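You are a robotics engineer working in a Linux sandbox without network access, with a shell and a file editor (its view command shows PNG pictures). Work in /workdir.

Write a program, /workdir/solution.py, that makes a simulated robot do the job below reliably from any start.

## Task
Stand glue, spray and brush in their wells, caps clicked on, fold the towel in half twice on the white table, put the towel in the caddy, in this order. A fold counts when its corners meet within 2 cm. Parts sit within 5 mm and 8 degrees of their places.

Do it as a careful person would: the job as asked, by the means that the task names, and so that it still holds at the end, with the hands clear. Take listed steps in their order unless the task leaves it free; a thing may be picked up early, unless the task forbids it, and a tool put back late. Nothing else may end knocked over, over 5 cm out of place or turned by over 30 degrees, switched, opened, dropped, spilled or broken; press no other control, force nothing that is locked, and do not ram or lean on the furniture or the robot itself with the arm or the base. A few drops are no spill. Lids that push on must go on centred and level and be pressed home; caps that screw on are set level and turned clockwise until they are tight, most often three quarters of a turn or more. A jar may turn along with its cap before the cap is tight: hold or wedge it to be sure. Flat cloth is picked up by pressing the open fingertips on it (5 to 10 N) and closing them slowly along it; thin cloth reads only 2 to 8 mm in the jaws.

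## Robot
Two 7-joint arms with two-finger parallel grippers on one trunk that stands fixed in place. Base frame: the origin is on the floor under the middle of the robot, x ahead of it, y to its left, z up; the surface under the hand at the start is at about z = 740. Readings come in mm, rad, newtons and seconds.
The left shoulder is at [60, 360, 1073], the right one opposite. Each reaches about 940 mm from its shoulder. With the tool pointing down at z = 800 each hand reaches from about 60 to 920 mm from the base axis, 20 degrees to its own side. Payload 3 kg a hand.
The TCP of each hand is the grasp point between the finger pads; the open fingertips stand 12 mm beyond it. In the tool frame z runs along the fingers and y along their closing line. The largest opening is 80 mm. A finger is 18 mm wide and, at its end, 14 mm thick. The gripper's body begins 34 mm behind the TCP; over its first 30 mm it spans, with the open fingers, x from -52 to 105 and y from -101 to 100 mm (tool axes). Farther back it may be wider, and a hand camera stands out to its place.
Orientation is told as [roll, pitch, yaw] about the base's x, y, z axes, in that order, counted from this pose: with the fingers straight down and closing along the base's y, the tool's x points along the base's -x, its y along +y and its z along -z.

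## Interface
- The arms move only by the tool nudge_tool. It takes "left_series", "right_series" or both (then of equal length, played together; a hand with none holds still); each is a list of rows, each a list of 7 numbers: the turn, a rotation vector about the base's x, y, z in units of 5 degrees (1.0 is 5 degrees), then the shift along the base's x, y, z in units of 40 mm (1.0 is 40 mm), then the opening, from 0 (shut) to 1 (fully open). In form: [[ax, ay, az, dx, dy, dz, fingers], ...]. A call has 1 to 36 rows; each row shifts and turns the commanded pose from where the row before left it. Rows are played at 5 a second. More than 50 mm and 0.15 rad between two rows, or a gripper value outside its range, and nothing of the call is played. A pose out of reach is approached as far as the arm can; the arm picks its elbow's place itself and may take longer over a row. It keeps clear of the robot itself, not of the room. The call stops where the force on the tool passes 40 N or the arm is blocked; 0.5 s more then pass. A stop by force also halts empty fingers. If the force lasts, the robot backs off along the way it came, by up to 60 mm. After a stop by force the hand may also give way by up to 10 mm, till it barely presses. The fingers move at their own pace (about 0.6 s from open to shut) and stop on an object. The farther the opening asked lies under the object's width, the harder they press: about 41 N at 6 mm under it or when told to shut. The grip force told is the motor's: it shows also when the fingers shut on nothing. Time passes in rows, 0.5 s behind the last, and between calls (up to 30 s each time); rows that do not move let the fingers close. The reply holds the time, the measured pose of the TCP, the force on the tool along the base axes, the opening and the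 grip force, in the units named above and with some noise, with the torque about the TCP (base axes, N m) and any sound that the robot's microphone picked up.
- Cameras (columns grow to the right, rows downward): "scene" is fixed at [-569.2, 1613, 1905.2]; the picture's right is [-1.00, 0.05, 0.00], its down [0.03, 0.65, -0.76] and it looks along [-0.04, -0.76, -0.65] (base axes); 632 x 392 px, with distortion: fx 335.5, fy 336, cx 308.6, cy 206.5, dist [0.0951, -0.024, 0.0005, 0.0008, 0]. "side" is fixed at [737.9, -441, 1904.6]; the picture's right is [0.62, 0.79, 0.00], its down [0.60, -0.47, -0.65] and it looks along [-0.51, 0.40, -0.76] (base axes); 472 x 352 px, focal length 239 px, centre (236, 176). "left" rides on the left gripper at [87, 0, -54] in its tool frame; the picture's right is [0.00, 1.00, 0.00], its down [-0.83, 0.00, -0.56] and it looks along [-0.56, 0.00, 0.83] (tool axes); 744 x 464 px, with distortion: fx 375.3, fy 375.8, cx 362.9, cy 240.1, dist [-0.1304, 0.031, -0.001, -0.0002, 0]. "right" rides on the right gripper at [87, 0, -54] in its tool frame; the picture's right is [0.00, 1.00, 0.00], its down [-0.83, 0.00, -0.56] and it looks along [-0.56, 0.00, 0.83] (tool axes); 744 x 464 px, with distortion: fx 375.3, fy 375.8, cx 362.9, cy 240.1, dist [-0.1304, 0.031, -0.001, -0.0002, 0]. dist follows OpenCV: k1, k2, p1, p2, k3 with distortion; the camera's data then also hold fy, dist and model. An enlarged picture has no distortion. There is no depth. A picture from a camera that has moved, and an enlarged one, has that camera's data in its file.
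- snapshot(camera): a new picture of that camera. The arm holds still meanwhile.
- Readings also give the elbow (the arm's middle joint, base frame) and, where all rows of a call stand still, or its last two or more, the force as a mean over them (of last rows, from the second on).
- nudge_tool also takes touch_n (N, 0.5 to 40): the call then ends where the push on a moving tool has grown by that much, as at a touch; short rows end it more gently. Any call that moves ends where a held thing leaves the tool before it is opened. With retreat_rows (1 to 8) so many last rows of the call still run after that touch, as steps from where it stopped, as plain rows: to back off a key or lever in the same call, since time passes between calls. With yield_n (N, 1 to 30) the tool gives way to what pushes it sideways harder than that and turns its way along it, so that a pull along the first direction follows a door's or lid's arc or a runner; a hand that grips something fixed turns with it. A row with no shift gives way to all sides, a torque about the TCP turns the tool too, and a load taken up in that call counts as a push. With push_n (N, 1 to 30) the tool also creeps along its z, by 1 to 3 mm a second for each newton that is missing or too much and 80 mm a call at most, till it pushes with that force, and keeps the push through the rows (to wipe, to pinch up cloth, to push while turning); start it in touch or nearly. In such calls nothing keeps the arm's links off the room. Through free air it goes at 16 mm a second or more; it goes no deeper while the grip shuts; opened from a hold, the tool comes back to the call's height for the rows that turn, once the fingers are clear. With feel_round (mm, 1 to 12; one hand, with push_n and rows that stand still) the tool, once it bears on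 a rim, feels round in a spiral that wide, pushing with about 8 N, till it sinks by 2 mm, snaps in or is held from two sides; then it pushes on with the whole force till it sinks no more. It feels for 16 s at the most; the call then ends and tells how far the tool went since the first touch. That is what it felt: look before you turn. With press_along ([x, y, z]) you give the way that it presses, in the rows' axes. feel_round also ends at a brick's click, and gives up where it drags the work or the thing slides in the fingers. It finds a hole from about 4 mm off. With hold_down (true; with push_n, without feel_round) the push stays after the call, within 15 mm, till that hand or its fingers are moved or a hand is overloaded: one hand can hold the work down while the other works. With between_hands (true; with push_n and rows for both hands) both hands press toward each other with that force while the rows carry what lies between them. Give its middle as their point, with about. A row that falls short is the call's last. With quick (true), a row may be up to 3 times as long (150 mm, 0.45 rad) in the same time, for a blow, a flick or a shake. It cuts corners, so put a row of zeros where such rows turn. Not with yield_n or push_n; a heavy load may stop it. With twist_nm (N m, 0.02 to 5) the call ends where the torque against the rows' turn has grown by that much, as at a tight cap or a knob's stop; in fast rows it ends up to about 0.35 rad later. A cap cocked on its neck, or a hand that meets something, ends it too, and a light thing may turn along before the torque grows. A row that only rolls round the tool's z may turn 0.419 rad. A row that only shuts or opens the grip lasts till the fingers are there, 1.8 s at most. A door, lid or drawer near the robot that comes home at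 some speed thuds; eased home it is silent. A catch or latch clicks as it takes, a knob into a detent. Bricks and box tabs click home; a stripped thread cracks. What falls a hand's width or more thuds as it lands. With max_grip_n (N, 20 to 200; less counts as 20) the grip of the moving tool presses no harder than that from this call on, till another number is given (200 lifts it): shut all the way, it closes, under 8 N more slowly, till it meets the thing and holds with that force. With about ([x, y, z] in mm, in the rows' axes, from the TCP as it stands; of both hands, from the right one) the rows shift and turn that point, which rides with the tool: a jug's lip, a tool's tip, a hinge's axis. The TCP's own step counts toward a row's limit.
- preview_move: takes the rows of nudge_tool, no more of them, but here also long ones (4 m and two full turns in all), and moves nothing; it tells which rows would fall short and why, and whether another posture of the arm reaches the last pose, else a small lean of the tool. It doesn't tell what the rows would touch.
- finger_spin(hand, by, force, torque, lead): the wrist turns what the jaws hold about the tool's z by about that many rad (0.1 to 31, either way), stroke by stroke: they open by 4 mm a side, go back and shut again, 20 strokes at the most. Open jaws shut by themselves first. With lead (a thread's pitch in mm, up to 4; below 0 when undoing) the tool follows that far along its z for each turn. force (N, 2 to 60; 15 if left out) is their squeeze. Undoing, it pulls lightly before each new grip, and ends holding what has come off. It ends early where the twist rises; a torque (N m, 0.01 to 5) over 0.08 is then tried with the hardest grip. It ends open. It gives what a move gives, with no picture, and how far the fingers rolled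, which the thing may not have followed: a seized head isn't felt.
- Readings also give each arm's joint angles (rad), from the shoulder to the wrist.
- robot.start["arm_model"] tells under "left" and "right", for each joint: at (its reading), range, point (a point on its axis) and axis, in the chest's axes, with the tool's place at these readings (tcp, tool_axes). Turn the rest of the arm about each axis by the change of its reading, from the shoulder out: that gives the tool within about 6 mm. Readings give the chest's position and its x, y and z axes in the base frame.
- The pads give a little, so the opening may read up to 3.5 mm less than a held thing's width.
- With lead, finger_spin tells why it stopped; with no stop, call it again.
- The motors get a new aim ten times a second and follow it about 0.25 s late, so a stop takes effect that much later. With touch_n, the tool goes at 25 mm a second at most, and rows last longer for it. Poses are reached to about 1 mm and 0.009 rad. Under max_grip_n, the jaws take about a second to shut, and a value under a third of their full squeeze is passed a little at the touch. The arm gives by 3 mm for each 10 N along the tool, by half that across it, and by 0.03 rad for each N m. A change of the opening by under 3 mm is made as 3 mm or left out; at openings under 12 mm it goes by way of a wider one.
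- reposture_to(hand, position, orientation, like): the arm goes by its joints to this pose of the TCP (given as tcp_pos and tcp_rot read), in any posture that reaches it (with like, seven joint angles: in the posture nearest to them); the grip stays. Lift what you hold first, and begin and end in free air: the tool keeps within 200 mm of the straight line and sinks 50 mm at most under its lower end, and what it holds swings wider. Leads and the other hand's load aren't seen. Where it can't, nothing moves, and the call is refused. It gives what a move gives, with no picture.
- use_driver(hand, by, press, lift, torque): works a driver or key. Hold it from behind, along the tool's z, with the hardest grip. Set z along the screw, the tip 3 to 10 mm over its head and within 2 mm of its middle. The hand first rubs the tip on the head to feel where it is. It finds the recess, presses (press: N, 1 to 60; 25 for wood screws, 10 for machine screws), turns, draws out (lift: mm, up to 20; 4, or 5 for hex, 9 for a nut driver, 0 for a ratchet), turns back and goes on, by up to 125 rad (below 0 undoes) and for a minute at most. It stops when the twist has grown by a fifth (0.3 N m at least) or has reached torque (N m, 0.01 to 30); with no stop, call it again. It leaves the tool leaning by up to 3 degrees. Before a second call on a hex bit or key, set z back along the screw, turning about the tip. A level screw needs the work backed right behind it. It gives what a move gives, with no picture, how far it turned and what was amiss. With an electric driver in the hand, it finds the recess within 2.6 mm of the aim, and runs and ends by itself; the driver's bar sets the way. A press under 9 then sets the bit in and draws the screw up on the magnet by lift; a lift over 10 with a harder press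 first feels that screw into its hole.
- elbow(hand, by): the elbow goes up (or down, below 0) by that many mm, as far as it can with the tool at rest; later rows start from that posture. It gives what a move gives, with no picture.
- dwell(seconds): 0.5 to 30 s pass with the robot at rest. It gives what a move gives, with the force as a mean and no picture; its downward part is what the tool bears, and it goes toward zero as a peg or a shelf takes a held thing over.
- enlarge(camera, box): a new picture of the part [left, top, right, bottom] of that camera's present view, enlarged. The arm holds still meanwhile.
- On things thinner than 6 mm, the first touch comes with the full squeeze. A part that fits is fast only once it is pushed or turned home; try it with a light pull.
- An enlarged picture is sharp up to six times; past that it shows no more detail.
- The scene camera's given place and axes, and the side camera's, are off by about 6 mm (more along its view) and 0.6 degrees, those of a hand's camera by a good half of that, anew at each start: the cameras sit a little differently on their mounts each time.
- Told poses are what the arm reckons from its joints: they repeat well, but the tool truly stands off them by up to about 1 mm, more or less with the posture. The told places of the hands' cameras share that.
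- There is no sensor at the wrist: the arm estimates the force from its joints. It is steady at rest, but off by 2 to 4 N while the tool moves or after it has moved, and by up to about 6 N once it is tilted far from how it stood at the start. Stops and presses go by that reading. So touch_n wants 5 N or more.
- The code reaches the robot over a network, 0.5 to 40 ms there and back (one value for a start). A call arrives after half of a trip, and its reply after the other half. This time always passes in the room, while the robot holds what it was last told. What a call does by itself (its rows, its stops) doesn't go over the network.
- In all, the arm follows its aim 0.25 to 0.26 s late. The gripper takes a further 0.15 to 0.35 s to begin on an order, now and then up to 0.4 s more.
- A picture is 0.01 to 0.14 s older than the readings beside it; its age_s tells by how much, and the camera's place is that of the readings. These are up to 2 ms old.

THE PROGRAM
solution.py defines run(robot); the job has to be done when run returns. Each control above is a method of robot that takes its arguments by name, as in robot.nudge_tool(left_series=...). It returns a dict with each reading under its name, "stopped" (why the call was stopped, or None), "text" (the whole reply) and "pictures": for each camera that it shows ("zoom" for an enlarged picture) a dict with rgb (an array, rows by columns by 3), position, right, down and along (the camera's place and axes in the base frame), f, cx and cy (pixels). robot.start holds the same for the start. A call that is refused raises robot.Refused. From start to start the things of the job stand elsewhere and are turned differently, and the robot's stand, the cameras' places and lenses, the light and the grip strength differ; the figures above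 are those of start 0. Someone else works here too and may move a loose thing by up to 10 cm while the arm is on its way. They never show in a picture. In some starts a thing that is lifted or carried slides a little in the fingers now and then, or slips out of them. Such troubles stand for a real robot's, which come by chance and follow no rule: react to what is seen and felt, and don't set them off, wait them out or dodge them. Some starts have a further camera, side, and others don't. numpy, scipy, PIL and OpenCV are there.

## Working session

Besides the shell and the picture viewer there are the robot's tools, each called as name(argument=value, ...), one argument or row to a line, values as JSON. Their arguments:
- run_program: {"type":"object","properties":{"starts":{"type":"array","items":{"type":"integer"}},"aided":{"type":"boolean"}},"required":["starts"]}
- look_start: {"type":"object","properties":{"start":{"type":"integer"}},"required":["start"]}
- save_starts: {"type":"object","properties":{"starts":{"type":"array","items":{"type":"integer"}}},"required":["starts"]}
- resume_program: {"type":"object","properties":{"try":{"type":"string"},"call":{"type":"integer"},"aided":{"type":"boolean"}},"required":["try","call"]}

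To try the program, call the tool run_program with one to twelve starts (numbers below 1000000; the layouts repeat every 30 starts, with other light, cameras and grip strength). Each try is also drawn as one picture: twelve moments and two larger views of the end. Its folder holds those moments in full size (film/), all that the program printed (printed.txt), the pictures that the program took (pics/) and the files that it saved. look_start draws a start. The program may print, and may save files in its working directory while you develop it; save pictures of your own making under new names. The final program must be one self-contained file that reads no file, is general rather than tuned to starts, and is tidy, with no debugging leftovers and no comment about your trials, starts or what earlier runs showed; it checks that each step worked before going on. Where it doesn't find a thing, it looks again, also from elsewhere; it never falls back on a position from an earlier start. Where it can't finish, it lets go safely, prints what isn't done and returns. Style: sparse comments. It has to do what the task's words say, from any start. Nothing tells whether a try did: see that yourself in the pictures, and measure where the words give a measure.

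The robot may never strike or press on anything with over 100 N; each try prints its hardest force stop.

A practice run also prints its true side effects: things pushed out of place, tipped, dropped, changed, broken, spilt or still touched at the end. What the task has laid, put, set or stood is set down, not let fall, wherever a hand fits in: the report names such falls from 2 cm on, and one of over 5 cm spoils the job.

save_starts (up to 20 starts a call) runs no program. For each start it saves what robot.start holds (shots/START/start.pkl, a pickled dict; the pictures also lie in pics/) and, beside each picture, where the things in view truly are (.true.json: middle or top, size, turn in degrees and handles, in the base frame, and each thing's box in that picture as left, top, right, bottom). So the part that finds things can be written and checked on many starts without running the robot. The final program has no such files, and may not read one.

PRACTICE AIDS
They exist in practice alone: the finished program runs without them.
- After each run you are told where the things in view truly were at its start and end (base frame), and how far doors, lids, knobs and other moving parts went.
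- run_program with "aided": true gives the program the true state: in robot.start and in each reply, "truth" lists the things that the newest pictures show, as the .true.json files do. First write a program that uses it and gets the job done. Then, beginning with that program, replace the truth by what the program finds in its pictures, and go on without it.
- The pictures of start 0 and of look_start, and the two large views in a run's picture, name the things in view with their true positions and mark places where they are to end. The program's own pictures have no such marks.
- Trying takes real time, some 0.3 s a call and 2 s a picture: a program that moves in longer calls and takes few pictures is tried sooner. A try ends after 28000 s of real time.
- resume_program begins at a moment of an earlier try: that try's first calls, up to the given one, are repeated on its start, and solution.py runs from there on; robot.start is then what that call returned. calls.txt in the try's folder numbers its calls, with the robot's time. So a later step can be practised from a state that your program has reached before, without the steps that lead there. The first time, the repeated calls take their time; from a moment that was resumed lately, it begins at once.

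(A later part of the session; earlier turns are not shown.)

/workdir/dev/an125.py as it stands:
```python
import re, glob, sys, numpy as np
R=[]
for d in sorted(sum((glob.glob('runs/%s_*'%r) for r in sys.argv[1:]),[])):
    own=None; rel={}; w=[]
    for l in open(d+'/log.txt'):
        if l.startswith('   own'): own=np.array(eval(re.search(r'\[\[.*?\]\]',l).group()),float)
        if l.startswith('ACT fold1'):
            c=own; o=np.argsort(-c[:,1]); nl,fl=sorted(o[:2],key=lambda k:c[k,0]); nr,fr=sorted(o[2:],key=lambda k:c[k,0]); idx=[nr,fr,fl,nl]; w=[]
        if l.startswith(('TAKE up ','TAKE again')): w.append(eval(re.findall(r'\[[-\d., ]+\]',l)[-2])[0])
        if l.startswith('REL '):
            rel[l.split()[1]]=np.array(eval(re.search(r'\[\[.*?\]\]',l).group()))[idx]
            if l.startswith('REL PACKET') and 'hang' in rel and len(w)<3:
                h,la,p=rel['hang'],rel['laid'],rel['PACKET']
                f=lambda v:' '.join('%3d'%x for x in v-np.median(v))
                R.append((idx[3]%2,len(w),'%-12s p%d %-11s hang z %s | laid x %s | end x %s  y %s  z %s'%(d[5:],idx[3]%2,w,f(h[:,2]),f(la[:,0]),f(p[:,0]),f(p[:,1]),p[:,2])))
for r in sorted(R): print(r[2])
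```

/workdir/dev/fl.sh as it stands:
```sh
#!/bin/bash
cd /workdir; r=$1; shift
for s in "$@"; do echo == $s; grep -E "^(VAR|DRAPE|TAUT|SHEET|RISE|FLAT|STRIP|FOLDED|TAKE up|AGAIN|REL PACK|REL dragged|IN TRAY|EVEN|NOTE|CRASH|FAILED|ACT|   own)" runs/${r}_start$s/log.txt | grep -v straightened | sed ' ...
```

run_program(
  starts=[40,49,52,57,59,60,61,67,72,74,81,86],
  aided=true,
)

```text
start 40: the program ran to its end; ended at 481 s after 267 calls; force stops 0; side effects: none; picture: runs/124_start40/film.png
truly, at the start (base frame, mm): glue stick middle [442.0, 255.0, 786.0], turned 174.0 degrees; bed spray middle [563.0, 241.0, 792.0], turned 174.0 degrees; nozzle brush middle [517.0, 365.0, 752.0], turned -96.0 degrees; glue cap middle [570.0, 301.0, 757.0], turned 174.0 degrees; spray cap middle [448.0, 315.0, 760.0], turned 174.0 degrees; towel middle [415.0, -184.0, 766.0], its own corners [[367.0, -192.0, 743.0], [421.0, -284.0, 741.0], [340.0, -222.0, 761.0], [466.0, -83.0, 741.0]], 18% lying open; white table top [646.0, -183.0, 740.0], turned -90.0 degrees; caddy top [509.0, 303.0, 744.0], turned 174.0 degrees; caddy middle [506.0, 273.0, 756.0], turned 174.0 degrees; fan carrier middle [636.0, 639.0, 764.0], turned 0.0 degrees
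truly, at the end (base frame, mm): glue stick middle [442.0, 255.0, 786.0], turned 174.0 degrees; bed spray middle [563.0, 241.0, 792.0], turned 174.0 degrees; nozzle brush middle [517.0, 365.0, 752.0], turned -96.0 degrees; glue cap middle [570.0, 301.0, 757.0], turned 174.0 degrees; spray cap middle [448.0, 315.0, 760.0], turned 174.0 degrees; towel middle [566.0, -213.0, 747.0], its own corners [[475.0, -167.0, 768.0], [413.0, -120.0, 755.0], [487.0, -240.0, 742.0], [703.0, -234.0, 747.0]], 50% lying open; white table top [646.0, -183.0, 740.0], turned -90.0 degrees; caddy top [509.0, 303.0, 744.0], turned 174.0 degrees; winder leaflet middle [935.0, -293.0, 873.0], turned -90.0 degrees; caddy middle [506.0, 273.0, 756.0], turned 174.0 degrees; teal t-shirt middle [750.0, -652.0, 775.0], its own corners (two of the hem, then the upper outer ends) [[774.0, -712.0, 741.0], [727.0, -662.0, 741.0], [760.0, -545.0, 741.0], [789.0, -628.0, 741.0]], the middle of its top edge [772.0, -636.0, 816.0], 17% lying open; folded teal t-shirt middle [469.0, -637.0, 750.0], turned -91.0 degrees; folded teal t-shirt middle [461.0, -641.0, 771.0], turned -89.0 degrees

start 49: the program ran to its end; ended at 312 s after 165 calls; force stops 0; side effects: none; picture: runs/124_start49/film.png
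truly, at the start (base frame, mm): glue stick middle [444.0, 283.0, 786.0], turned 163.0 degrees; bed spray middle [561.0, 248.0, 792.0], turned 163.0 degrees; nozzle brush middle [538.0, 378.0, 752.0], turned -107.0 degrees; glue cap middle [578.0, 305.0, 757.0], turned 163.0 degrees; spray cap middle [462.0, 340.0, 760.0], turned 163.0 degrees; towel middle [439.0, -152.0, 771.0], its own corners [[402.0, -170.0, 741.0], [477.0, -245.0, 746.0], [393.0, -159.0, 780.0], [476.0, -50.0, 741.0]], 18% lying open; white table top [646.0, -233.0, 740.0], turned -90.0 degrees; caddy top [520.0, 318.0, 744.0], turned 163.0 degrees; caddy middle [511.0, 289.0, 756.0], turned 163.0 degrees; box leaflet middle [935.0, 107.0, 873.0], turned -90.0 degrees; fan carrier middle [636.0, 589.0, 764.0], turned 0.0 degrees
truly, at the end (base frame, mm): glue stick middle [444.0, 283.0, 786.0], turned 163.0 degrees; bed spray middle [561.0, 248.0, 792.0], turned 163.0 degrees; nozzle brush middle [538.0, 378.0, 752.0], turned -107.0 degrees; glue cap middle [578.0, 305.0, 757.0], turned 163.0 degrees; spray cap middle [462.0, 340.0, 760.0], turned 163.0 degrees; towel middle [489.0, -47.0, 744.0], its own corners [[415.0, 28.0, 751.0], [420.0, 25.0, 742.0], [417.0, 32.0, 745.0], [414.0, 27.0, 748.0]], 26% lying open; white table top [646.0, -233.0, 740.0], turned -90.0 degrees; caddy top [520.0, 318.0, 744.0], turned 163.0 degrees; caddy middle [511.0, 289.0, 756.0], turned 163.0 degrees; winder leaflet middle [935.0, -343.0, 873.0], turned -90.0 degrees; box leaflet middle [935.0, 107.0, 873.0], turned -90.0 degrees; fan carrier middle [636.0, 589.0, 764.0], turned 0.0 degrees

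start 52: the program ran to its end; ended at 478 s after 262 calls; force stops 0; side effects: none; picture: runs/124_start52/film.png
truly, at the start (base frame, mm): glue stick middle [558.0, 316.0, 786.0], turned 84.0 degrees; bed spray middle [546.0, 195.0, 792.0], turned 84.0 degrees; nozzle brush middle [669.0, 242.0, 752.0], turned 174.0 degrees; glue cap middle [605.0, 189.0, 757.0], turned 84.0 degrees; spray cap middle [618.0, 310.0, 760.0], turned 84.0 degrees; towel middle [452.0, -137.0, 764.0], its own corners [[407.0, -148.0, 746.0], [473.0, -218.0, 754.0], [385.0, -176.0, 741.0], [451.0, -22.0, 741.0]], 18% lying open; white table top [646.0, -183.0, 740.0], turned -90.0 degrees; caddy top [607.0, 249.0, 744.0], turned 84.0 degrees; caddy middle [577.0, 252.0, 756.0], turned 84.0 degrees; fan carrier middle [636.0, 639.0, 764.0], turned 0.0 degrees; box leaflet middle [935.0, 157.0, 873.0], turned -90.0 degrees
truly, at the end (base frame, mm): glue stick middle [558.0, 316.0, 786.0], turned 84.0 degrees; bed spray middle [546.0, 195.0, 792.0], turned 84.0 degrees; nozzle brush middle [669.0, 242.0, 752.0], turned 174.0 degrees; glue cap middle [605.0, 189.0, 757.0], turned 84.0 degrees; spray cap middle [618.0, 310.0, 760.0], turned 84.0 degrees; towel middle [491.0, -26.0, 744.0], its own corners [[423.0, 49.0, 741.0], [417.0, 47.0, 741.0], [414.0, 48.0, 742.0], [418.0, 47.0, 745.0]], 27% lying open; white table top [646.0, -183.0, 740.0], turned -90.0 degrees; caddy top [607.0, 249.0, 744.0], turned 84.0 degrees; caddy middle [577.0, 252.0, 756.0], turned 84.0 degrees; winder leaflet middle [935.0, -293.0, 873.0], turned -90.0 degrees; box leaflet middle [935.0, 157.0, 873.0], turned -90.0 degrees

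start 57: the program ran to its end; ended at 220 s after 120 calls; force stops 0; side effects: none; picture: runs/124_start57/film.png
truly, at the start (base frame, mm): glue stick middle [562.0, 199.0, 786.0], turned 104.0 degrees; bed spray middle [591.0, 81.0, 792.0], turned 104.0 degrees; nozzle brush middle [691.0, 167.0, 752.0], turned -166.0 degrees; glue cap middle [649.0, 95.0, 757.0], turned 104.0 degrees; spray cap middle [620.0, 214.0, 760.0], turned 104.0 degrees; towel middle [445.0, -292.0, 770.0], its own corners [[398.0, -308.0, 746.0], [449.0, -404.0, 741.0], [388.0, -350.0, 753.0], [472.0, -174.0, 741.0]], 18% lying open; white table top [646.0, -333.0, 740.0], turned -90.0 degrees; caddy top [630.0, 152.0, 744.0], turned 104.0 degrees; caddy middle [601.0, 145.0, 756.0], turned 104.0 degrees; fan carrier middle [636.0, 489.0, 764.0], turned 0.0 degrees
truly, at the end (base frame, mm): glue stick middle [562.0, 199.0, 786.0], turned 104.0 degrees; bed spray middle [591.0, 81.0, 792.0], turned 104.0 degrees; nozzle brush middle [691.0, 167.0, 752.0], turned -166.0 degrees; glue cap middle [649.0, 95.0, 757.0], turned 104.0 degrees; spray cap middle [620.0, 214.0, 760.0], turned 104.0 degrees; towel middle [492.0, -155.0, 743.0], its own corners [[428.0, -74.0, 742.0], [420.0, -79.0, 748.0], [417.0, -82.0, 747.0], [419.0, -77.0, 748.0]], 26% lying open; white table top [646.0, -333.0, 740.0], turned -90.0 degrees; caddy top [630.0, 152.0, 744.0], turned 104.0 degrees; caddy middle [601.0, 145.0, 756.0], turned 104.0 degrees; fan carrier middle [636.0, 489.0, 764.0], turned 0.0 degrees; winder leaflet middle [935.0, -443.0, 873.0], turned -90.0 degrees; box leaflet middle [935.0, 7.0, 873.0], turned -90.0 degrees

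start 59: the program ran to its end; ended at 473 s after 253 calls; force stops 0; side effects: none; picture: runs/124_start59/film.png
truly, at the start (base frame, mm): glue stick middle [438.0, 171.0, 786.0], turned 155.0 degrees; bed spray middle [549.0, 120.0, 792.0], turned 155.0 degrees; nozzle brush middle [544.0, 252.0, 752.0], turned -115.0 degrees; glue cap middle [574.0, 175.0, 757.0], turned 155.0 degrees; spray cap middle [463.0, 226.0, 760.0], turned 155.0 degrees; towel middle [450.0, -352.0, 766.0], its own corners [[404.0, -378.0, 741.0], [497.0, -454.0, 752.0], [414.0, -400.0, 792.0], [424.0, -220.0, 741.0]], 23% lying open; white table top [646.0, -333.0, 740.0], turned -90.0 degrees; caddy top [517.0, 195.0, 744.0], turned 155.0 degrees; fan carrier middle [636.0, 489.0, 764.0], turned 0.0 degrees; caddy middle [505.0, 168.0, 756.0], turned 155.0 degrees
truly, at the end (base frame, mm): glue stick middle [438.0, 171.0, 786.0], turned 155.0 degrees; bed spray middle [549.0, 120.0, 792.0], turned 155.0 degrees; nozzle brush middle [544.0, 252.0, 752.0], turned -115.0 degrees; glue cap middle [574.0, 175.0, 757.0], turned 155.0 degrees; spray cap middle [463.0, 226.0, 760.0], turned 155.0 degrees; towel middle [489.0, -178.0, 744.0], its own corners [[419.0, -104.0, 741.0], [411.0, -106.0, 741.0], [409.0, -107.0, 744.0], [414.0, -107.0, 755.0]], 27% lying open; caddy top [517.0, 195.0, 744.0], turned 155.0 degrees; caddy middle [505.0, 168.0, 756.0], turned 155.0 degrees; fan carrier middle [636.0, 489.0, 764.0], turned 0.0 degrees; winder leaflet middle [935.0, -443.0, 873.0], turned -90.0 degrees; box leaflet middle [935.0, 7.0, 873.0], turned -90.0 degrees

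start 60: the program ran to its end; ended at 449 s after 236 calls; force stops 0; side effects: none; picture: runs/124_start60/film.png
truly, at the start (base frame, mm): glue stick middle [535.0, 191.0, 786.0], turned 7.0 degrees; bed spray middle [413.0, 177.0, 792.0], turned 7.0 degrees; nozzle brush middle [487.0, 67.0, 752.0], turned 97.0 degrees; glue cap middle [421.0, 117.0, 757.0], turned 7.0 degrees; spray cap middle [542.0, 132.0, 760.0], turned 7.0 degrees; towel middle [480.0, -156.0, 765.0], its own corners [[434.0, -187.0, 760.0], [498.0, -250.0, 758.0], [407.0, -207.0, 741.0], [508.0, -67.0, 741.0]], 18% lying open; white table top [646.0, -183.0, 740.0], turned -90.0 degrees; caddy top [480.0, 129.0, 744.0], turned 7.0 degrees; caddy middle [476.0, 159.0, 756.0], turned 7.0 degrees; winder leaflet middle [935.0, -293.0, 873.0], turned -90.0 degrees
truly, at the end (base frame, mm): glue stick middle [535.0, 191.0, 786.0], turned 7.0 degrees; bed spray middle [413.0, 177.0, 792.0], turned 7.0 degrees; nozzle brush middle [487.0, 67.0, 752.0], turned 97.0 degrees; glue cap middle [421.0, 117.0, 757.0], turned 7.0 degrees; spray cap middle [542.0, 132.0, 760.0], turned 7.0 degrees; towel middle [542.0, -239.0, 751.0], its own corners [[731.0, -339.0, 761.0], [491.0, -164.0, 752.0], [377.0, -135.0, 744.0], [534.0, -297.0, 741.0]], 39% lying open; white table top [646.0, -183.0, 740.0], turned -90.0 degrees; caddy top [480.0, 129.0, 744.0], turned 7.0 degrees; winder leaflet middle [935.0, -293.0, 873.0], turned -90.0 degrees; caddy middle [476.0, 159.0, 756.0], turned 7.0 degrees; teal t-shirt middle [750.0, -652.0, 775.0], its own corners (two of the hem, then the upper outer ends) [[774.0, -712.0, 741.0], [727.0, -662.0, 741.0], [760.0, -545.0, 741.0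], [789.0, -628.0, 741.0]], the middle of its top edge [772.0, -636.0, 816.0], 17% lying open; folded teal t-shirt middle [469.0, -637.0, 750.0], turned -91.0 degrees; folded teal t-shirt middle [461.0, -641.0, 771.0], turned -89.0 degrees

start 61: the program ran to its end; ended at 410 s after 226 calls; force stops 0; side effects: none; picture: runs/124_start61/film.png
truly, at the start (base frame, mm): glue stick middle [380.0, 237.0, 786.0], turned 127.0 degrees; bed spray middle [453.0, 139.0, 792.0], turned 127.0 degrees; nozzle brush middle [512.0, 257.0, 752.0], turned -143.0 degrees; glue cap middle [501.0, 175.0, 757.0], turned 127.0 degrees; spray cap middle [428.0, 273.0, 760.0], turned 127.0 degrees; towel middle [453.0, -236.0, 766.0], its own corners [[401.0, -241.0, 749.0], [463.0, -329.0, 748.0], [393.0, -293.0, 767.0], [478.0, -121.0, 741.0]], 20% lying open; white table top [646.0, -233.0, 740.0], turned -90.0 degrees; caddy top [461.0, 220.0, 744.0], turned 127.0 degrees; caddy middle [437.0, 202.0, 756.0], turned 127.0 degrees; fan carrier middle [636.0, 589.0, 764.0], turned 0.0 degrees
truly, at the end (base frame, mm): glue stick middle [380.0, 237.0, 786.0], turned 127.0 degrees; bed spray middle [453.0, 139.0, 792.0], turned 127.0 degrees; nozzle brush middle [512.0, 257.0, 752.0], turned -143.0 degrees; glue cap middle [501.0, 175.0, 757.0], turned 127.0 degrees; spray cap middle [428.0, 273.0, 760.0], turned 127.0 degrees; towel middle [545.0, -272.0, 748.0], its own corners [[757.0, -295.0, 743.0], [475.0, -171.0, 750.0], [362.0, -203.0, 741.0], [506.0, -237.0, 742.0]], 53% lying open; white table top [646.0, -233.0, 740.0], turned -90.0 degrees; caddy top [461.0, 220.0, 744.0], turned 127.0 degrees; winder leaflet middle [935.0, -343.0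, 873.0], turned -90.0 degrees; caddy middle [437.0, 202.0, 756.0], turned 127.0 degrees; teal t-shirt middle [750.0, -702.0, 775.0], its own corners (two of the hem, then the upper outer ends) [[775.0, -762.0, 741.0], [727.0, -711.0, 741.0], [761.0, -594.0, 741.0], [789.0, -678.0, 741.0]], the middle of its top edge [772.0, -686.0, 816.0], 17% lying open; fan carrier middle [636.0, 589.0, 764.0], turned 0.0 degrees; folded teal t-shirt middle [470.0, -687.0, 750.0], turned -91.0 degrees; folded teal t-shirt middle [461.0, -691.0, 771.0], turned -89.0 degrees

start 67: the program ran to its end; ended at 228 s after 119 calls; force stops 0; side effects: none; picture: runs/124_start67/film.png
truly, at the start (base frame, mm): glue stick middle [396.0, 247.0, 786.0], turned 165.0 degrees; bed spray middle [513.0, 215.0, 792.0], turned 165.0 degrees; nozzle brush middle [487.0, 345.0, 752.0], turned -105.0 degrees; glue cap middle [529.0, 273.0, 757.0], turned 165.0 degrees; spray cap middle [411.0, 305.0, 760.0], turned 165.0 degrees; towel middle [466.0, -181.0, 764.0], its own corners [[390.0, -194.0, 743.0], [476.0, -263.0, 741.0], [424.0, -212.0, 795.0], [479.0, -82.0, 741.0]], 23% lying open; white table top [646.0, -183.0, 740.0], turned -90.0 degrees; caddy top [470.0, 284.0, 744.0], turned 165.0 degrees; caddy middle [462.0, 255.0, 756.0], turned 165.0 degrees; fan carrier middle [636.0, 639.0, 764.0], turned 0.0 degrees
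truly, at the end (base frame, mm): glue stick middle [396.0, 247.0, 786.0], turned 165.0 degrees; bed spray middle [513.0, 215.0, 792.0], turned 165.0 degrees; nozzle brush middle [487.0, 345.0, 752.0], turned -105.0 degrees; glue cap middle [529.0, 273.0, 757.0], turned 165.0 degrees; spray cap middle [411.0, 305.0, 760.0], turned 165.0 degrees; towel middle [487.0, -78.0, 744.0], its own corners [[405.0, -7.0, 746.0], [413.0, -5.0, 749.0], [416.0, -3.0, 741.0], [409.0, -8.0, 744.0]], 26% lying open; white table top [646.0, -183.0, 740.0], turned -90.0 degrees; caddy top [470.0, 284.0, 744.0], turned 165.0 degrees; caddy middle [462.0, 255.0, 756.0], turned 165.0 degrees; winder leaflet middle [935.0, -293.0, 873.0], turned -90.0 degrees

start 72: the program ran to its end; ended at 216 s after 121 calls; force stops 0; side effects: none; picture: runs/124_start72/film.png
truly, at the start (base frame, mm): glue stick middle [477.0, 154.0, 786.0], turned -128.0 degrees; bed spray middle [551.0, 250.0, 792.0], turned -128.0 degrees; nozzle brush middle [422.0, 275.0, 752.0], turned -38.0 degrees; glue cap middle [504.0, 287.0, 757.0], turned -128.0 degrees; spray cap middle [429.0, 190.0, 760.0], turned -128.0 degrees; towel middle [514.0, -253.0, 767.0], its own corners [[471.0, -273.0, 744.0], [550.0, -341.0, 757.0], [459.0, -308.0, 757.0], [521.0, -135.0, 741.0]], 19% lying open; white table top [696.0, -283.0, 740.0], turned -90.0 degrees; caddy top [471.0, 236.0, 744.0], turned -128.0 degrees; caddy middle [495.0, 218.0, 756.0], turned -128.0 degrees; fan carrier middle [686.0, 539.0, 764.0], turned 0.0 degrees
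truly, at the end (base frame, mm): glue stick middle [477.0, 154.0, 786.0], turned -128.0 degrees; bed spray middle [551.0, 250.0, 792.0], turned -128.0 degrees; nozzle brush middle [422.0, 275.0, 752.0], turned -38.0 degrees; glue cap middle [504.0, 287.0, 757.0], turned -128.0 degrees; spray cap middle [429.0, 190.0, 760.0], turned -128.0 degrees; towel middle [487.0, -128.0, 744.0], its own corners [[409.0, -56.0, 750.0], [413.0, -55.0, 754.0], [419.0, -48.0, 741.0], [412.0, -55.0, 749.0]], 27% lying open; white table top [696.0, -283.0, 740.0], turned -90.0 degrees; caddy top [471.0, 236.0, 744.0], turned -128.0 degrees; caddy middle [495.0, 218.0, 756.0], turned -128.0 degrees; fan carrier middle [686.0, 539.0, 764.0], turned 0.0 degrees; winder leaflet middle [985.0, -393.0, 873.0], turned -90.0 degrees

start 74: the program ran to its end; ended at 262 s after 143 calls; force stops 0; side effects: none; picture: runs/124_start74/film.png
truly, at the start (base frame, mm): glue stick middle [600.0, 228.0, 786.0], turned 69.0 degrees; bed spray middle [556.0, 114.0, 792.0], turned 69.0 degrees; nozzle brush middle [688.0, 127.0, 752.0], turned 159.0 degrees; glue cap middle [612.0, 92.0, 757.0], turned 69.0 degrees; spray cap middle [656.0, 206.0, 760.0], turned 69.0 degrees; towel middle [466.0, -280.0, 767.0], its own corners [[411.0, -286.0, 742.0], [460.0, -381.0, 743.0], [428.0, -291.0, 805.0], [494.0, -153.0, 741.0]], 22% lying open; white table top [646.0, -233.0, 740.0], turned -90.0 degrees; caddy top [629.0, 150.0, 744.0], turned 69.0 degrees; caddy middle [601.0, 161.0, 756.0], turned 69.0 degrees; fan carrier middle [636.0, 589.0, 764.0], turned 0.0 degrees
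truly, at the end (base frame, mm): glue stick middle [600.0, 228.0, 786.0], turned 69.0 degrees; bed spray middle [556.0, 114.0, 792.0], turned 69.0 degrees; nozzle brush middle [688.0, 127.0, 752.0], turned 159.0 degrees; glue cap middle [612.0, 92.0, 757.0], turned 69.0 degrees; spray cap middle [656.0, 206.0, 760.0], turned 69.0 degrees; towel middle [490.0, -117.0, 744.0], its own corners [[422.0, -39.0, 741.0], [415.0, -43.0, 741.0], [411.0, -45.0, 746.0], [419.0, -44.0, 752.0]], 26% lying open; white table top [646.0, -233.0, 740.0], turned -90.0 degrees; caddy top [629.0, 150.0, 744.0], turned 69.0 degrees; caddy middle [601.0, 161.0, 756.0], turned 69.0 degrees; winder leaflet middle [935.0, -343.0, 873.0], turned -90.0 degrees; fan carrier middle [636.0, 589.0, 764.0], turned 0.0 degrees

start 81: the program ran to its end; ended at 437 s after 218 calls; force stops 0; side effects: none; picture: runs/124_start81/film.png
truly, at the start (base frame, mm): glue stick middle [458.0, 105.0, 786.0], turned -127.0 degrees; bed spray middle [531.0, 203.0, 792.0], turned -127.0 degrees; nozzle brush middle [401.0, 226.0, 752.0], turned -37.0 degrees; glue cap middle [483.0, 239.0, 757.0], turned -127.0 degrees; spray cap middle [410.0, 141.0, 760.0], turned -127.0 degrees; towel middle [437.0, -252.0, 765.0], its own corners [[384.0, -249.0, 747.0], [430.0, -352.0, 750.0], [395.0, -250.0, 803.0], [493.0, -167.0, 741.0]], 21% lying open; white table top [646.0, -233.0, 740.0], turned -90.0 degrees; caddy top [451.0, 188.0, 744.0], turned -127.0 degrees; caddy middle [475.0, 170.0, 756.0], turned -127.0 degrees; fan carrier middle [636.0, 589.0, 764.0], turned 0.0 degrees; winder leaflet middle [935.0, -343.0, 873.0], turned -90.0 degrees
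truly, at the end (base frame, mm): glue stick middle [458.0, 105.0, 786.0], turned -127.0 degrees; bed spray middle [531.0, 203.0, 792.0], turned -127.0 degrees; nozzle brush middle [401.0, 226.0, 752.0], turned -37.0 degrees; glue cap middle [483.0, 239.0, 757.0], turned -127.0 degrees; spray cap middle [410.0, 141.0, 760.0], turned -127.0 degrees; towel middle [537.0, -290.0, 741.0], its own corners [[383.0, -450.0, 741.0], [381.0, -135.0, 741.0], [692.0, -130.0, 741.0], [698.0, -439.0, 741.0]], 100% lying open; white table top [646.0, -233.0, 740.0], turned -90.0 degrees; caddy top [451.0, 188.0, 744.0], turned -127.0 degrees; winder leaflet middle [935.0, -343.0, 873.0], turned -90.0 degrees; caddy middle [475.0, 170.0, 756.0], turned -127.0 degrees; folded teal t-shirt middle [470.0, -687.0, 750.0], turned -91.0 degrees; folded teal t-shirt middle [461.0, -691.0, 771.0], turned -89.0 degrees; box leaflet middle [935.0, 107.0, 873.0], turned -90.0 degrees

start 86: the program ran to its end; ended at 414 s after 205 calls; force stops 0; side effects: none; picture: runs/124_start86/film.png
truly, at the start (base frame, mm): glue stick middle [614.0, 72.0, 786.0], turned -96.0 degrees; bed spray middle [627.0, 193.0, 792.0], turned -96.0 degrees; nozzle brush middle [503.0, 146.0, 752.0], turned -6.0 degrees; glue cap middle [567.0, 200.0, 757.0], turned -96.0 degrees; spray cap middle [555.0, 78.0, 760.0], turned -96.0 degrees; towel middle [566.0, -277.0, 763.0], its own corners [[524.0, -285.0, 741.0], [559.0, -379.0, 760.0], [562.0, -264.0, 796.0], [620.0, -171.0, 741.0]], 24% lying open; white table top [746.0, -283.0, 740.0], turned -90.0 degrees; caddy top [566.0, 139.0, 744.0], turned -96.0 degrees; caddy middle [596.0, 136.0, 756.0], turned -96.0 degrees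; fan carrier middle [736.0, 539.0, 764.0], turned 0.0 degrees
truly, at the end (base frame, mm): glue stick middle [614.0, 72.0, 786.0], turned -96.0 degrees; bed spray middle [627.0, 193.0, 792.0], turned -96.0 degrees; nozzle brush middle [503.0, 146.0, 752.0], turned -6.0 degrees; glue cap middle [567.0, 200.0, 757.0], turned -96.0 degrees; spray cap middle [555.0, 78.0, 760.0], turned -96.0 degrees; towel middle [534.0, -266.0, 742.0], its own corners [[386.0, -98.0, 744.0], [700.0, -121.0, 744.0], [683.0, -432.0, 744.0], [371.0, -413.0, 753.0]], 100% lying open; white table top [746.0, -283.0, 740.0], turned -90.0 degrees; caddy top [566.0, 139.0, 744.0], turned -96.0 degrees; caddy middle [596.0, 136.0, 756.0], turned -96.0 degrees; folded teal t-shirt middle [570.0, -737.0, 750.0], turned -91.0 degrees; folded teal t-shirt middle [561.0, -741.0, 771.0], turned -89.0 degrees; winder leaflet middle [1035.0, -393.0, 873.0], turned -90.0 degrees; teal t-shirt middle [850.0, -752.0, 775.0], its own corners (two of the hem, then the upper outer ends) [[875.0, -812.0, 741.0], [827.0, -761.0, 741.0], [861.0, -644.0, 741.0], [889.0, -728.0, 741.0]], the middle of its top edge [872.0, -736.0, 816.0], 17% lying open; box leaflet middle [1035.0, 57.0, 873.0], turned -90.0 degrees
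```

```bash
cd /workdir; sed -i 's/(VAR|DRAPE/(VAR|SKEW|OFF|DONE|DRAPE/' dev/fl.sh; python3 dev/an123.py | grep ^124 | cut -c1-130; python3 dev/an125.py 124; bash dev/fl.sh 124 40 49 52 59 60 61 81 86 | cut -c1-90
```

```text
124_start57  par 0  Ltop  -1.6 Lbot  -1.6  Rtop  -1.5 Rbot  -1.5 inset   38  z 756.6 r[0, -19, 0] F[-0.5, 3.1, 12.5] w 4.1 OK
124_start67  par 0  Ltop  -3.4 Lbot  -0.4  Rtop  -3.3 Rbot  -0.3 inset   38  z 756.7 r[0, -19, 0] F[0.1, 0.3, 11.1] w 4.3 OK
124_start72  par 0  Ltop  -3.3 Lbot  -0.3  Rtop  -2.0 Rbot   1.0 inset   38  z 756.7 r[0, -19, 0] F[2.4, 1.6, 11.5] w 4.2 OK
124_start60  par 0  Ltop  -5.7 Lbot   0.3  Rtop  -4.7 Rbot   1.3 inset   39  z 756.5 r[0, -19, 0] F[-0.4, 2.5, 11.7] w 2.2 
124_start61  par 0  Ltop   2.7 Lbot   0.7  Rtop   3.3 Rbot   1.3 inset   37  z 756.4 r[0, -19, 0] F[-1.5, 0.3, 11.2] w 3.1 
124_start74  par 0  Ltop  -4.8 Lbot   1.2  Rtop  -3.8 Rbot   2.2 inset   38  z 756.7 r[0, -19, 1] F[0.5, 3.2, 10.8] w 3.9 OK
124_start59  par 0  Ltop   0.8 Lbot   1.3  Rtop   0.9 Rbot   1.4 inset   38  z 756.4 r[0, -19, 1] F[1.7, 0.9, 8.9] w 4.0 OK
124_start59  par 0  Ltop   5.0 Lbot   3.0  Rtop   3.6 Rbot   1.6 inset   39  z 756.0 r[0, -19, 0] F[1.2, 3.8, 10.8] w 4.3 OK
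124_start52  par 0  Ltop  -0.1 Lbot   4.4  Rtop  -1.4 Rbot   3.1 inset   37  z 756.7 r[0, -19, 0] F[0.1, 4.1, 12.4] w 3.9 OK
124_start60  par 1  Ltop   4.5 Lbot   0.5  Rtop   2.4 Rbot  -1.6 inset   37  z 756.7 r[0, -19, -1] F[0.9, 3.2, 12.3] w 3.8 OK
124_start61  par 1  Ltop   0.9 Lbot   0.9  Rtop   0.4 Rbot   0.4 inset   36  z 756.6 r[0, -19, -1] F[0.4, 3.3, 11.3] w 2.4 
124_start49  par 1  Ltop   5.6 Lbot   1.1  Rtop   7.1 Rbot   2.6 inset   39  z 756.9 r[0, -19, 0] F[0.6, 2.6, 12.9] w 3.8 OK
124_start81  par 1  Ltop   3.0 Lbot   1.5  Rtop   4.7 Rbot   3.1 inset   39  z 755.8 r[0, -19, 1] F[0.8, 2.4, 13.3] w 2.1 
124_start40  par 1  Ltop   5.4 Lbot   2.9  Rtop   6.7 Rbot   4.2 inset   39  z 756.6 r[0, -19, 0] F[-0.8, 4.5, 11.5] w 3.2 
124_start40  par 1  Ltop   6.6 Lbot   3.6  Rtop   7.0 Rbot   4.0 inset   39  z 756.6 r[0, -19, 0] F[0.0, 4.7, 14.5] w 3.0 
124_start52  p0 [3.9]       hang z   9  -5  -2   2 | laid x   0  -4   0   4 | end x   0  -4   0   6  y   0   0   0   2  z [5 2 1 1]
124_start57  p0 [4.1]       hang z   2  -2  -3   3 | laid x   1  -3  -1   7 | end x   0  -2   0   8  y  -1  -4   1   4  z [8 7 8 2]
124_start59  p0 [4.0]       hang z   5  -5  -4   4 | laid x   2  -4  -2   8 | end x   2  -4  -2   6  y   0   0   0   2  z [15  4  1  1]
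124_start59  p0 [4.3]       hang z   3  -3  -4  18 | laid x   1  -2  -1  22 | end x   1  -2  -1  22  y   0  -2   0  12  z [3 2 1 5]
124_start67  p0 [4.3]       hang z   7  -4  -3   3 | laid x   2  -5  -2   5 | end x   2  -6  -2   5  y   1  -1  -2   3  z [9 6 4 1]
124_start72  p0 [4.2]       hang z   0  -3   0   4 | laid x   0  -4   0   6 | end x   0  -4   0   6  y   0  -1   0   7  z [14 10  9  1]
124_start74  p0 [3.9]       hang z   6  -5  -3   3 | laid x   2  -6  -2   5 | end x   2  -6  -2   5  y   0  -2   0   4  z [12  6  1  1]
124_start49  p1 [3.8]       hang z   0   0  -4   1 | laid x   0  -2   0   4 | end x  -1  -2   1   4  y   0   0   4  -2  z [11  8  5  2]
124_start60  p1 [3.8]       hang z   1  -1  -7  11 | laid x   2  -2  -6  14 | end x   2  -2  -6  14  y   0  -8   2   0  z [13 13  1  1]
== 40
   | 1 0.17 [104 220] [ 416 -176] [24 7 29 57] z 3 1 21 1
 two 222 plain | 2 0.65 [285 317] [ 597 -167] [ 7 107 91 19] z 4 1 7 20
 two 286 edge | 3 0.98 [312 320] [ 531 -184] [6 4 4 4] z 1 11 1 1
RISE [(5.0), (1.9)]
FLAT at call 49 89.6
SKEW -1.5 -3.3
STRIP top-bottom [[1, -6, 4], [0, 0, 2]]
 fold1   | 4 0.50 [160 318] [489 -69] [6 4 3 5] z 1 1 3 5
FOLDED 1 True True
RISE [(1.6), (6.6)]
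OFF 4.5
TAKE up  [3.0, 3.5] [0, 1]
 fold2   | 5 0.49 [158 311] [486 -62] [3 5 4 2] z 1 1 3 4
FOLDED 2 False False
 one  plain | 6 0.48 [157 311] [488 -62] [4 4 3 3] z 2 1 3 4
NOTE unfold False
 one one  plain | 7 0.25 [129 271] [ 653 -239] [ 9 87 38 31] z 19 4 2 15
 one  plain | 8 0.38 [188 328] [ 606 -199] [ 1 88 24 100] z 8 29 2 8
 two 242 plain | 9 0.79 [289 313] [ 575 -164] [ 4 36 26 19] z 27 1 1 1
 two 263 plain | 10 0.98 [315 316] [ 547 -181] [5 6 5 6] z 1 1 12 12
RISE [(0.7), (7.3)]
 two 281 edge | 11 0.99 [317 317] [ 541 -173] [6 4 1 6] z 10 13 1 1
RISE [(4.5), (3.3)]
FLAT at call 213 391.4
SKEW -2.8 -4.4
STRIP top-bottom [[-2, -5, 2], [4, 0, 2]]
 fold1   | 12 0.50 [158 321] [488 -71] [5 5 3 5] z 1 1 3 3
FOLDED 1 True True
RISE [(0.6), (4.5)]
OFF 4.5
TAKE up  [3.2, 2.4] [-1, 1]
 fold2   | 13 0.44 [163 293] [494 -67] [19 7 9 10] z 1 1 3 3
FOLDED 2 False False
CRASH  |     ~~~~~^^ |   File "solution.py", line 2013, in run |     if self.attempt(): | 
== 49
   | 1 0.18 [127 205] [ 445 -141] [68 11 19 42] z 1 6 40 1
 two 347 plain | 2 0.41 [275 286] [ 603 -134] [ 5 50 204 10] z 3 18 4 1
 two 250 plain | 3 0.43 [261 274] [ 634 -184] [ 10 12 24 211] z 5 1 1 18
 two 228 plain | 4 0.88 [301 314] [ 574 -137] [36 12 16 2] z 8 7 18 1
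 two 277 edge | 5 0.99 [316 318] [ 542 -164] [12 5 4 5] z 2 11 1 23
RISE [(21.2), (0.4)]
 two 279 edge | 6 1.00 [317 318] [ 542 -170] [3 9 1 4] z 4 1 12 1
RISE [(5.6), (-1.2)]
FLAT at call 114 232.6
SKEW -8.7 -1.7
STRIP top-bottom [[1, -4, 2], [3, -5, 6]]
 fold1   | 7 0.51 [159 322] [487 -72] [4 5 5 3] z 9 3 1 3
FOLDED 1 True True
RISE [(-1.4), (10.8)]
OFF 4.5
TAKE up  [3.8, 4.2] [1, -1]
REL PACKET spread 8 / 11 [[-1, 0, 11], [4, -2, 2], [1, 4, 5], [-2, 0, 8]] [30.1, 30.1]
 fold2   | 8 0.26 [162 162] [491 -49] [3 7 4 4] z 11 2 5 8
FOLDED 2 True True
EVEN [161.8 162.3] 1.4 slack 1.0
RISE [(10.4)]
DONE 311.5
== 52
   | 1 0.18 [114 204] [ 453 -125] [44 28 67 18] z 6 14 1 1
 two 192 plain | 2 0.47 [232 293] [ 642 -140] [55 98 59 2] z 1 1 16 1
 two 345 plain | 3 0.33 [151 384] [ 622 -158] [136 71 26 10] z 5 23 2 1
 two 373 plain | 4 0.40 [188 434] [ 612 -106] [163 22 8 172] z 6 24 26 1
 two 244 plain | 5 0.48 [205 431] [ 645 -184] [ 3 187 194 8] z 1 1 1 5
NOTE unfold True
 one  plain | 6 0.55 [213 374] [ 550 -170] [ 57 178 30 42] z 2 4 1 10
 two 329 plain | 7 0.60 [225 404] [ 607 -118] [ 92 190 29 89] z 2 7 17 10
 two   | 8 0.58 [220 398] [ 603 -119] [ 88 188 29 86] z 2 17 7 11
 two 242 plain | 9 0.92 [311 312] [ 595 -156] [ 3 33 14 22] z 1 1 3 1
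 two 285 edge | 10 0.98 [315 320] [ 547 -140] [ 8 3 19 2] z 13 12 4 18
 smooth   | 11 0.99 [316 320] [ 549 -140] [ 7 4 15 3] z 13 12 4 20
RISE [(12.3), (10.8)]
 two 284 edge | 12 0.99 [318 319] [ 540 -128] [ 8 2 12 4] z 1 1 7 1
RISE [(0.3), (6.3)]
FLAT at call 211 395.8
SKEW 11.8 5.1
STRIP top-bottom [[0, 3, 1], [0, 6, 2]]
 fold1   | 13 0.51 [160 320] [488 -91] [7 2 3 5] z 2 1 1 3
FOLDED 1 True True
RISE [(2.1), (5.1)]
OFF 0.0
TAKE up  [3.9, 3.9] [0, 0]
REL PACKET spread 9 / 9 [[6, 2, 1], [0, 0, 1], [-4, 0, 2], [0, 0, 5]] [30.4, 30.2]
 fold2   | 14 0.26 [160 163] [494 -27] [5 3 8 4] z 1 1 2 5
FOLDED 2 True True
EVEN [159.9 163.2] 1.8 slack 1.6
RISE [(7.8)]
DONE 477.6
== 59
   | 1 0.22 [130 240] [ 453 -340] [73 12 24 31] z 1 12 52 1
 two 402 plain | 2 0.52 [301 308] [ 602 -310] [ 19 8 228 4] z 1 1 1 1
 two 284 edge | 3 0.99 [318 318] [ 539 -293] [3 3 2 6] z 11 1 1 14
RISE [(1.2), (2.8)]
FLAT at call 52 99.8
SKEW -4.3 -2.6
STRIP top-bottom [[1, -4, 2], [2, 0, 2]]
 fold1   | 4 0.51 [159 320] [ 490 -193] [4 5 4 3] z 1 3 3 1
FOLDED 1 True True
RISE [(2.1), (1.8)]
OFF 4.5
TAKE up  [4.3, 4.3] [-2, -1]
REL PACKET spread 28 / 28 [[-2, -2, 2], [1, 0, 3], [22, 12, 5], [-1, 0, 1]] [29.9, 30.2]
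 fold2   | 5 0.26 [163 170] [ 492 -180] [14 6 6 10] z 2 3 5 1
FOLDED 2 True False
 one  plain | 6 0.15 [134 146] [ 715 -264] [52 29 7 11] z 26 20 8 28
 one  plain | 7 0.20 [114 247] [ 654 -233] [ 8 41 21 87] z 17 24 23 31
 two 303 plain | 8 0.50 [249 285] [ 612 -280] [ 3 8 80 118] z 11 1 37 10
 two 205 plain | 9 0.92 [312 317] [ 568 -337] [15 15 34 11] z 1 20 2 1
 two 277 edge | 10 0.99 [317 317] [ 546 -287] [ 2 2 10 3] z 4 1 10 7
RISE [(5.7), (3.3)]
FLAT at call 200 385.7
SKEW 6.2 4.4
STRIP top-bottom [[0, -1, 3], [2, 2, 5]]
 fold1   | 11 0.51 [159 319] [ 489 -190] [4 3 2 3] z 9 6 2 7
FOLDED 1 True True
RISE [(9.7), (4.6)]
OFF 0.0
TAKE up  [4.0, 4.0] [-2, 0]
REL PACKET spread 10 / 15 [[6, 2, 1], [-2, 0, 1], [-4, 0, 4], [2, 0, 15]] [30.2, 29.9]
 fold2   | 12 0.26 [160 163] [ 493 -182] [4 4 6 5] z 1 1 4 15
FOLDED 2 True True
EVEN [160.4 162.7] 1.6 slack 1.6
RISE [(15.6)]
DONE 473.0
== 60
   | 1 0.18 [115 210] [ 481 -153] [21 22 79 29] z 20 18 1 1
 two 226 plain | 2 0.55 [273 292] [ 630 -215] [ 2 64 116 47] z 3 10 28 1
 two 276 edge | 3 0.98 [315 318] [ 549 -235] [ 7 8 14 6] z 1 1 1 1
RISE [(-0.7), (1.8)]
FLAT at call 49 93.9
SKEW -7.7 -0.3
STRIP top-bottom [[2, -5, 0], [1, -3, 0]]
 fold1   | 4 0.50 [158 321] [ 487 -167] [5 9 3 4] z 6 5 5 6
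FOLDED 1 True True
RISE [(7.9), (3.7)]
OFF 4.5
TAKE up  [3.8, 3.6] [-1, -2]
REL PACKET spread 19 / 21 [[-6, 2, 1], [-2, -8, 13], [2, 0, 13], [14, 0, 1]] [29.6, 29.6]
 fold2   | 5 0.26 [162 165] [491 -70] [4 9 9 8] z 1 13 13 1
FOLDED 2 True True
EVEN [161.8 165.2] 1.4 slack 0.6
 one  plain | 6 0.37 [138 395] [ 577 -300] [ 77 31 101 58] z 1 1 14 1
 two 393 plain | 7 0.49 [293 298] [ 607 -238] [ 10 5 241 11] z 1 2 1 8
 two 241 plain | 8 0.97 [313 324] [ 556 -197] [11 6 19 5] z 19 6 1 1
 smooth   | 9 0.96 [312 324] [ 556 -197] [11 5 18 5] z 19 6 1 1
 two 281 edge | 10 0.98 [316 320] [ 542 -207] [ 8 4 10 4] z 1 2 11 7
RISE [(3.0), (6.3)]
FLAT at call 179 344.2
SKEW 10.1 7.1
STRIP top-bottom [[0, 5, 1], [1, 7, 11]]
 fold1   | 11 0.50 [160 322] [ 487 -171] [6 6 2 5] z 7 6 1 12
FOLDED 1 True True
RISE [(7.8), (8.3)]
OFF 0.0
TAKE up  [2.2, 4.2] [-1, -2]
 fold2   | 12 0.46 [163 300] [ 486 -180] [10 9 10 9] z 6 6 1 12
FOLDED 2 False False
CRASH  |     ~~~~~^^ |   File "solution.py", line 2013, in run |     if self.attempt(): | 
== 61
   | 1 0.19 [119 208] [ 459 -229] [46 17 16 39] z 9 8 27 1
 two   | 2 0.20 [125 217] [ 462 -227] [44 15 43 25] z 2 7 10 4
 two 257 plain | 3 0.60 [279 309] [ 627 -256] [ 2 45 158 54] z 1 1 16 12
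 two 263 plain | 4 0.98 [315 316] [ 544 -257] [ 5 4 12 8] z 1 12 1 3
RISE [(1.2), (-7.0)]
FLAT at call 61 107.6
SKEW -6.0 -0.9
STRIP top-bottom [[-1, -1, 2], [2, 1, 8]]
 fold1   | 5 0.50 [159 320] [ 487 -159] [6 4 4 3] z 1 1 9 3
FOLDED 1 True True
RISE [(1.4), (1.8)]
OFF 4.5
TAKE up  [2.4, 3.8] [-1, -1]
 fold2   | 6 0.49 [162 314] [ 490 -161] [7 6 6 8] z 1 1 9 4
FOLDED 2 False False
 one one  plain | 7 0.40 [181 343] [ 579 -278] [ 46 25 117 65] z 3 3 2 26
 two 447 plain | 8 0.46 [238 375] [ 576 -287] [193 150 8 1] z 1 16 1 1
 two 273 edge | 9 1.00 [317 320] [ 538 -249] [9 8 4 4] z 1 8 10 1
RISE [(-0.6), (-5.6)]
FLAT at call 171 317.0
SKEW -0.6 -4.4
STRIP top-bottom [[1, -5, 6], [5, 1, 2]]
 fold1   | 10 0.51 [160 320] [ 487 -162] [5 4 3 6] z 7 1 1 3
FOLDED 1 True True
RISE [(-6.7), (3.7)]
OFF 4.5
TAKE up  [3.1, 3.8] [-2, -1]
 fold2   | 11 0.47 [160 306] [ 490 -170] [11 7 6 4] z 5 1 1 3
FOLDED 2 False False
CRASH  |     ~~~~~^^ |   File "solution.py", line 2013, in run |     if self.attempt(): | 
== 81
   | 1 0.21 [134 206] [ 451 -254] [58 17 24 56] z 7 10 63 1
 two 376 plain | 2 0.50 [304 309] [ 580 -266] [ 2 18 212 37] z 1 25 1 10
 two 287 edge | 3 0.98 [317 318] [ 544 -290] [ 7 10 6 5] z 8 1 2 1
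RISE [(1.4), (-1.3)]
FLAT at call 49 97.5
SKEW -0.2 4.5
STRIP top-bottom [[1, -4, 2], [0, 1, 3]]
 fold1   | 4 0.50 [160 317] [ 488 -187] [6 6 3 4] z 1 1 4 3
FOLDED 1 True True
RISE [(0.6), (1.7)]
OFF 4.5
TAKE up  [2.1, 5.1] [0, 0]
 fold2   | 5 0.45 [158 286] [ 488 -196] [6 4 3 2] z 1 1 4 3
FOLDED 2 False False
 one one  plain | 6 0.30 [143 269] [ 639 -234] [36 72 19 25] z 19 9 9 20
 one  plain | 7 0.40 [193 335] [ 562 -175] [ 24 45 126 35] z 4 1 16 9
 two 197 plain | 8 0.69 [244 336] [ 589 -292] [12 42 14 29] z 8 1 1 11
 two 281 edge | 9 0.98 [315 316] [ 561 -291] [ 7 6 19 5] z 5 1 1 1
 smooth   | 10 0.99 [317 318] [ 573 -303] [ 7 5 25 6] z 5 1 1 1
 two 287 edge | 11 1.00 [317 317] [ 532 -275] [23 4 5 4] z 3 10 7 20
 smooth   | 12 1.00 [317 318] [ 531 -276] [6 6 4 4] z 3 10 7 20
RISE [(8.0), (16.7)]
CRASH y", line 2013, in run |     if self.attempt(): |        ~~~~~~~~~~~~^^ |   File "sol
== 86
   | 1 0.23 [160 199] [ 579 -276] [48 10 53 36] z 1 20 56 1
 two 350 plain | 2 0.46 [218 401] [ 594 -286] [207 182 1 7] z 2 28 5 15
 two 203 plain | 3 0.46 [225 374] [ 651 -261] [ 4 5 158 187] z 1 1 3 8
 two   | 4 0.46 [222 381] [ 652 -258] [ 6 1 167 183] z 1 1 5 3
NOTE lost
 two 456 plain | 5 0.45 [176 390] [ 497 -132] [138 155 4 27] z 1 -10 1 9
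NOTE unfold True
 one  plain | 6 0.32 [165 314] [ 693 -250] [125 87 50 37] z 15 1 18 6
 two 151 plain | 7 0.59 [192 316] [ 583 -295] [ 8 17 3 15] z 1 1 1 20
 two 278 edge | 8 0.98 [316 317] [ 542 -288] [19 3 5 7] z 1 23 1 1
 smooth   | 9 0.99 [315 317] [ 542 -288] [5 4 6 6] z 1 7 1 1
RISE [(-4.2), (7.1)]
 two 295 edge | 10 0.88 [287 317] [ 542 -265] [ 5 11 6 6] z 9 29 10 10
 two 293 edge | 11 0.99 [315 317] [ 559 -305] [4 5 7 5] z 2 10 3 1
RISE [(-3.0), (10.8)]
CRASH y", line 2013, in run |     if self.attempt(): |        ~~~~~~~~~~~~^^ |   File "sol
```

```bash
cd /workdir && grep -h "^SKEW" runs/124_start{57,67,72,74}/log.txt; awk '/^ACT one/{n++} n==1' runs/124_start40/log.txt | cut -c1-210 | head -14; grep -h -A9 "^ACT one" runs/12[24]_*/log.txt | grep -E "^NIP" | awk '{print $4}' | tr '\n' ' '
```

```text
SKEW 1.9 3.5
SKEW 5.1 4.0
SKEW 3.1 4.2
SKEW 12.3 8.6
ACT one
#94 nudge_tool w2.6 t157.5 | R [425.4, 51.2, 768.1] r[0, 1, 90] F[-2.7, 1.4, 0.9] w51.6 g0
#95 nudge_tool w1.9 t158.4 | R [427.1, 52.7, 756.2] r[0, 1, 90] F[-0.4, 2.2, -0.4] w29.7 g0
#96 nudge_tool w2.3 t159.1 | R [426.6, 52.5, 754.9] r[0, 0, 90] F[-0.6, 1.5, 3.3] w29.7 g0
#97 nudge_tool w13.9 t164.6 | R [426.5, 53.3, 754.9] r[0, 0, 90] F[-2.7, 1.3, 5.2] w1.6 g2
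#98 nudge_tool w2.9 t165.7 | R [426.1, 52.9, 756.0] r[0, 0, 90] F[-0.6, 0.8, 1.1] w1.1 g0
NIP {'r': 2.4} [(1.1, 0.1)]
#99 nudge_tool w2.3 t167.2 | R [425.7, 50.7, 900.0] r[0, 0, 90] F[-2.3, -0.2, 0.7] w1.1 g0 J[1.8, 0.4, -0.9] E-172
#100 nudge_tool w2.1 t168.9 | R [461.6, -126.1, 1100.7] r[0, 0, 90] F[-1.3, 2.4, 0.5] w1.1 g0 J[1.6, -0.5, -1.0] E-471
#101 nudge_tool w3.0 t173.8 | R [287.7, -26.1, 1150.5] r[0, 0, 90] F[-0.6, 1.9, -0.4] w1.1 g0
DRAPE plain
#102 nudge_tool w3.4 t177.9 | R [686.8, -256.9, 768.9] r[0, 0, 90] F[-0.8, 1.9, 2.1] w1.1 g0 J[2.5, -1.0, -2.3] E-477
#103 nudge_tool w1.3 t179.0 | R [686.8, -256.8, 769.0] r[0, 0, 90] F[-0.7, 1.7, 2.2] w30.0 g0 J[2.5, -1.0, -2.3] E-477
#104 nudge_tool w1.0 t180.1 | R [707.1, -256.8, 795.2] r[0, 0, 90] F[-1.6, 0.3, 1.0] w30.0 g0 J[2.5, -1.0, -2.3] E-472
[(2.7, [(1.4, [(0.0, [(2.1, [(2.8, [(1.0, [(2.1, [(2.1, [(3.2, [(3.1, [(4.3, [(0.0, [(1.9, [(3.0, [(2.1, [(3.0, [(2.4, [(2.7, [(1.4, [(4.1, [(1.1, [(0.0, [(5.7, [(2.7, [(2.2, [(2.9, [(7.9, [(3.2, [(2.7, [(2.0, [(0.7, [(2.4, [(2.4, [(0.0, [(5.4, [(11.7, [(2.1, 
```

```bash
cd /workdir && grep -h "^NIP" runs/12[1-4]_*/log.txt | grep -oE "\([0-9.]+, [-0-9.]+\)" | tr -d '(),' | awk '$1<2.0{print $1"/"int($2)}' | sort | uniq -c | awk '{printf "%s×%s ", $2, $1}'; echo; grep -h "^NIP" runs/12[1-4]_*/log.txt | grep -oE "\([0-9.]+, [-0-9.]+\)" | tr -d '(),' | awk '$1>=2.0 && $2<15{print $1"/"int($2)}' | tr '\n' ' '; echo; grep -h -B1 "^TAKE up" runs/124_*/log.txt | head -0; grep -h -B2 "^TAKE up" runs/124_*/log.txt | grep -oE "w[0-9.]+ g[0-9]+" | tr '\n' ' '
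```

```text
0.0/0×5 0.0/16×1 0.0/17×1 0.0/23×1 0.0/26×4 0.0/31×1 0.5/1×1 0.7/0×1 1.0/0×2 1.1/0×3 1.3/45×1 1.4/0×3 1.4/40×1 1.7/42×3 1.7/43×1 1.8/21×4 1.8/22×1 1.8/33×2 1.8/34×3 1.8/37×1 1.8/38×2 1.8/40×4 1.8/41×3 1.8/42×1 1.8/43×1 1.9/25×2 1.9/26×4 1.9/33×5 1.9/34×5 1.9/40×2 1.9/41×3 1.9/44×1 
3.2/5 3.2/7 4.4/11 3.9/14 3.4/13 3.1/5 3.2/8 2.9/4 3.0/6 3.2/3 3.1/6 2.7/11 3.8/7 4.8/5 2.7/9 4.4/7 3.0/5 3.0/2 4.2/4 4.5/7 7.0/9 3.5/6 3.8/6 6.6/7 3.1/6 3.1/4 2.8/7 8.4/10 3.1/3 4.5/3 2.8/3 2.8/8 2.1/9 3.1/3 2.8/8 2.1/6 6.2/2 3.2/5 4.3/5 3.0/5 2.7/10 2.1/11 3.0/6 3.9/7 3.6/5 2.7/3 3.1/6 3.1/5 2.7/12 2.9/7 2.9/8 4.7/9 2.4/7 2.7/9 2.9/6 2.6/9 2.8/10 2.7/7 2.7/8 2.9/3 3.1/5 3.1/6 2.9/7 3.5/9 2.7/5 3.2/11 2.9/11 3.4/8 2.9/6 2.9/6 3.1/8 3.6/8 5.4/8 3.0/3 2.7/8 2.7/6 2.0/12 2.8/7 2.4/9 3.1/7 3.0/4 3.8/12 3.4/8 3.9/7 3.1/6 
w3.0 g26 w3.5 g23 w3.2 g26 w2.4 g23 w3.8 g22 w4.2 g22 w3.9 g20 w3.9 g21 w4.1 g22 w4.1 g23 w4.3 g23 w4.3 g20 w4.0 g23 w4.0 g22 w3.8 g21 w3.6 g22 w2.2 g21 w4.2 g22 w2.4 g21 w3.8 g22 w3.1 g22 w3.8 g23 w4.3 g20 w3.9 g22 w4.2 g20 w4.4 g22 w3.9 g19 w4.2 g22 w2.1 g22 w5.1 g2 
```

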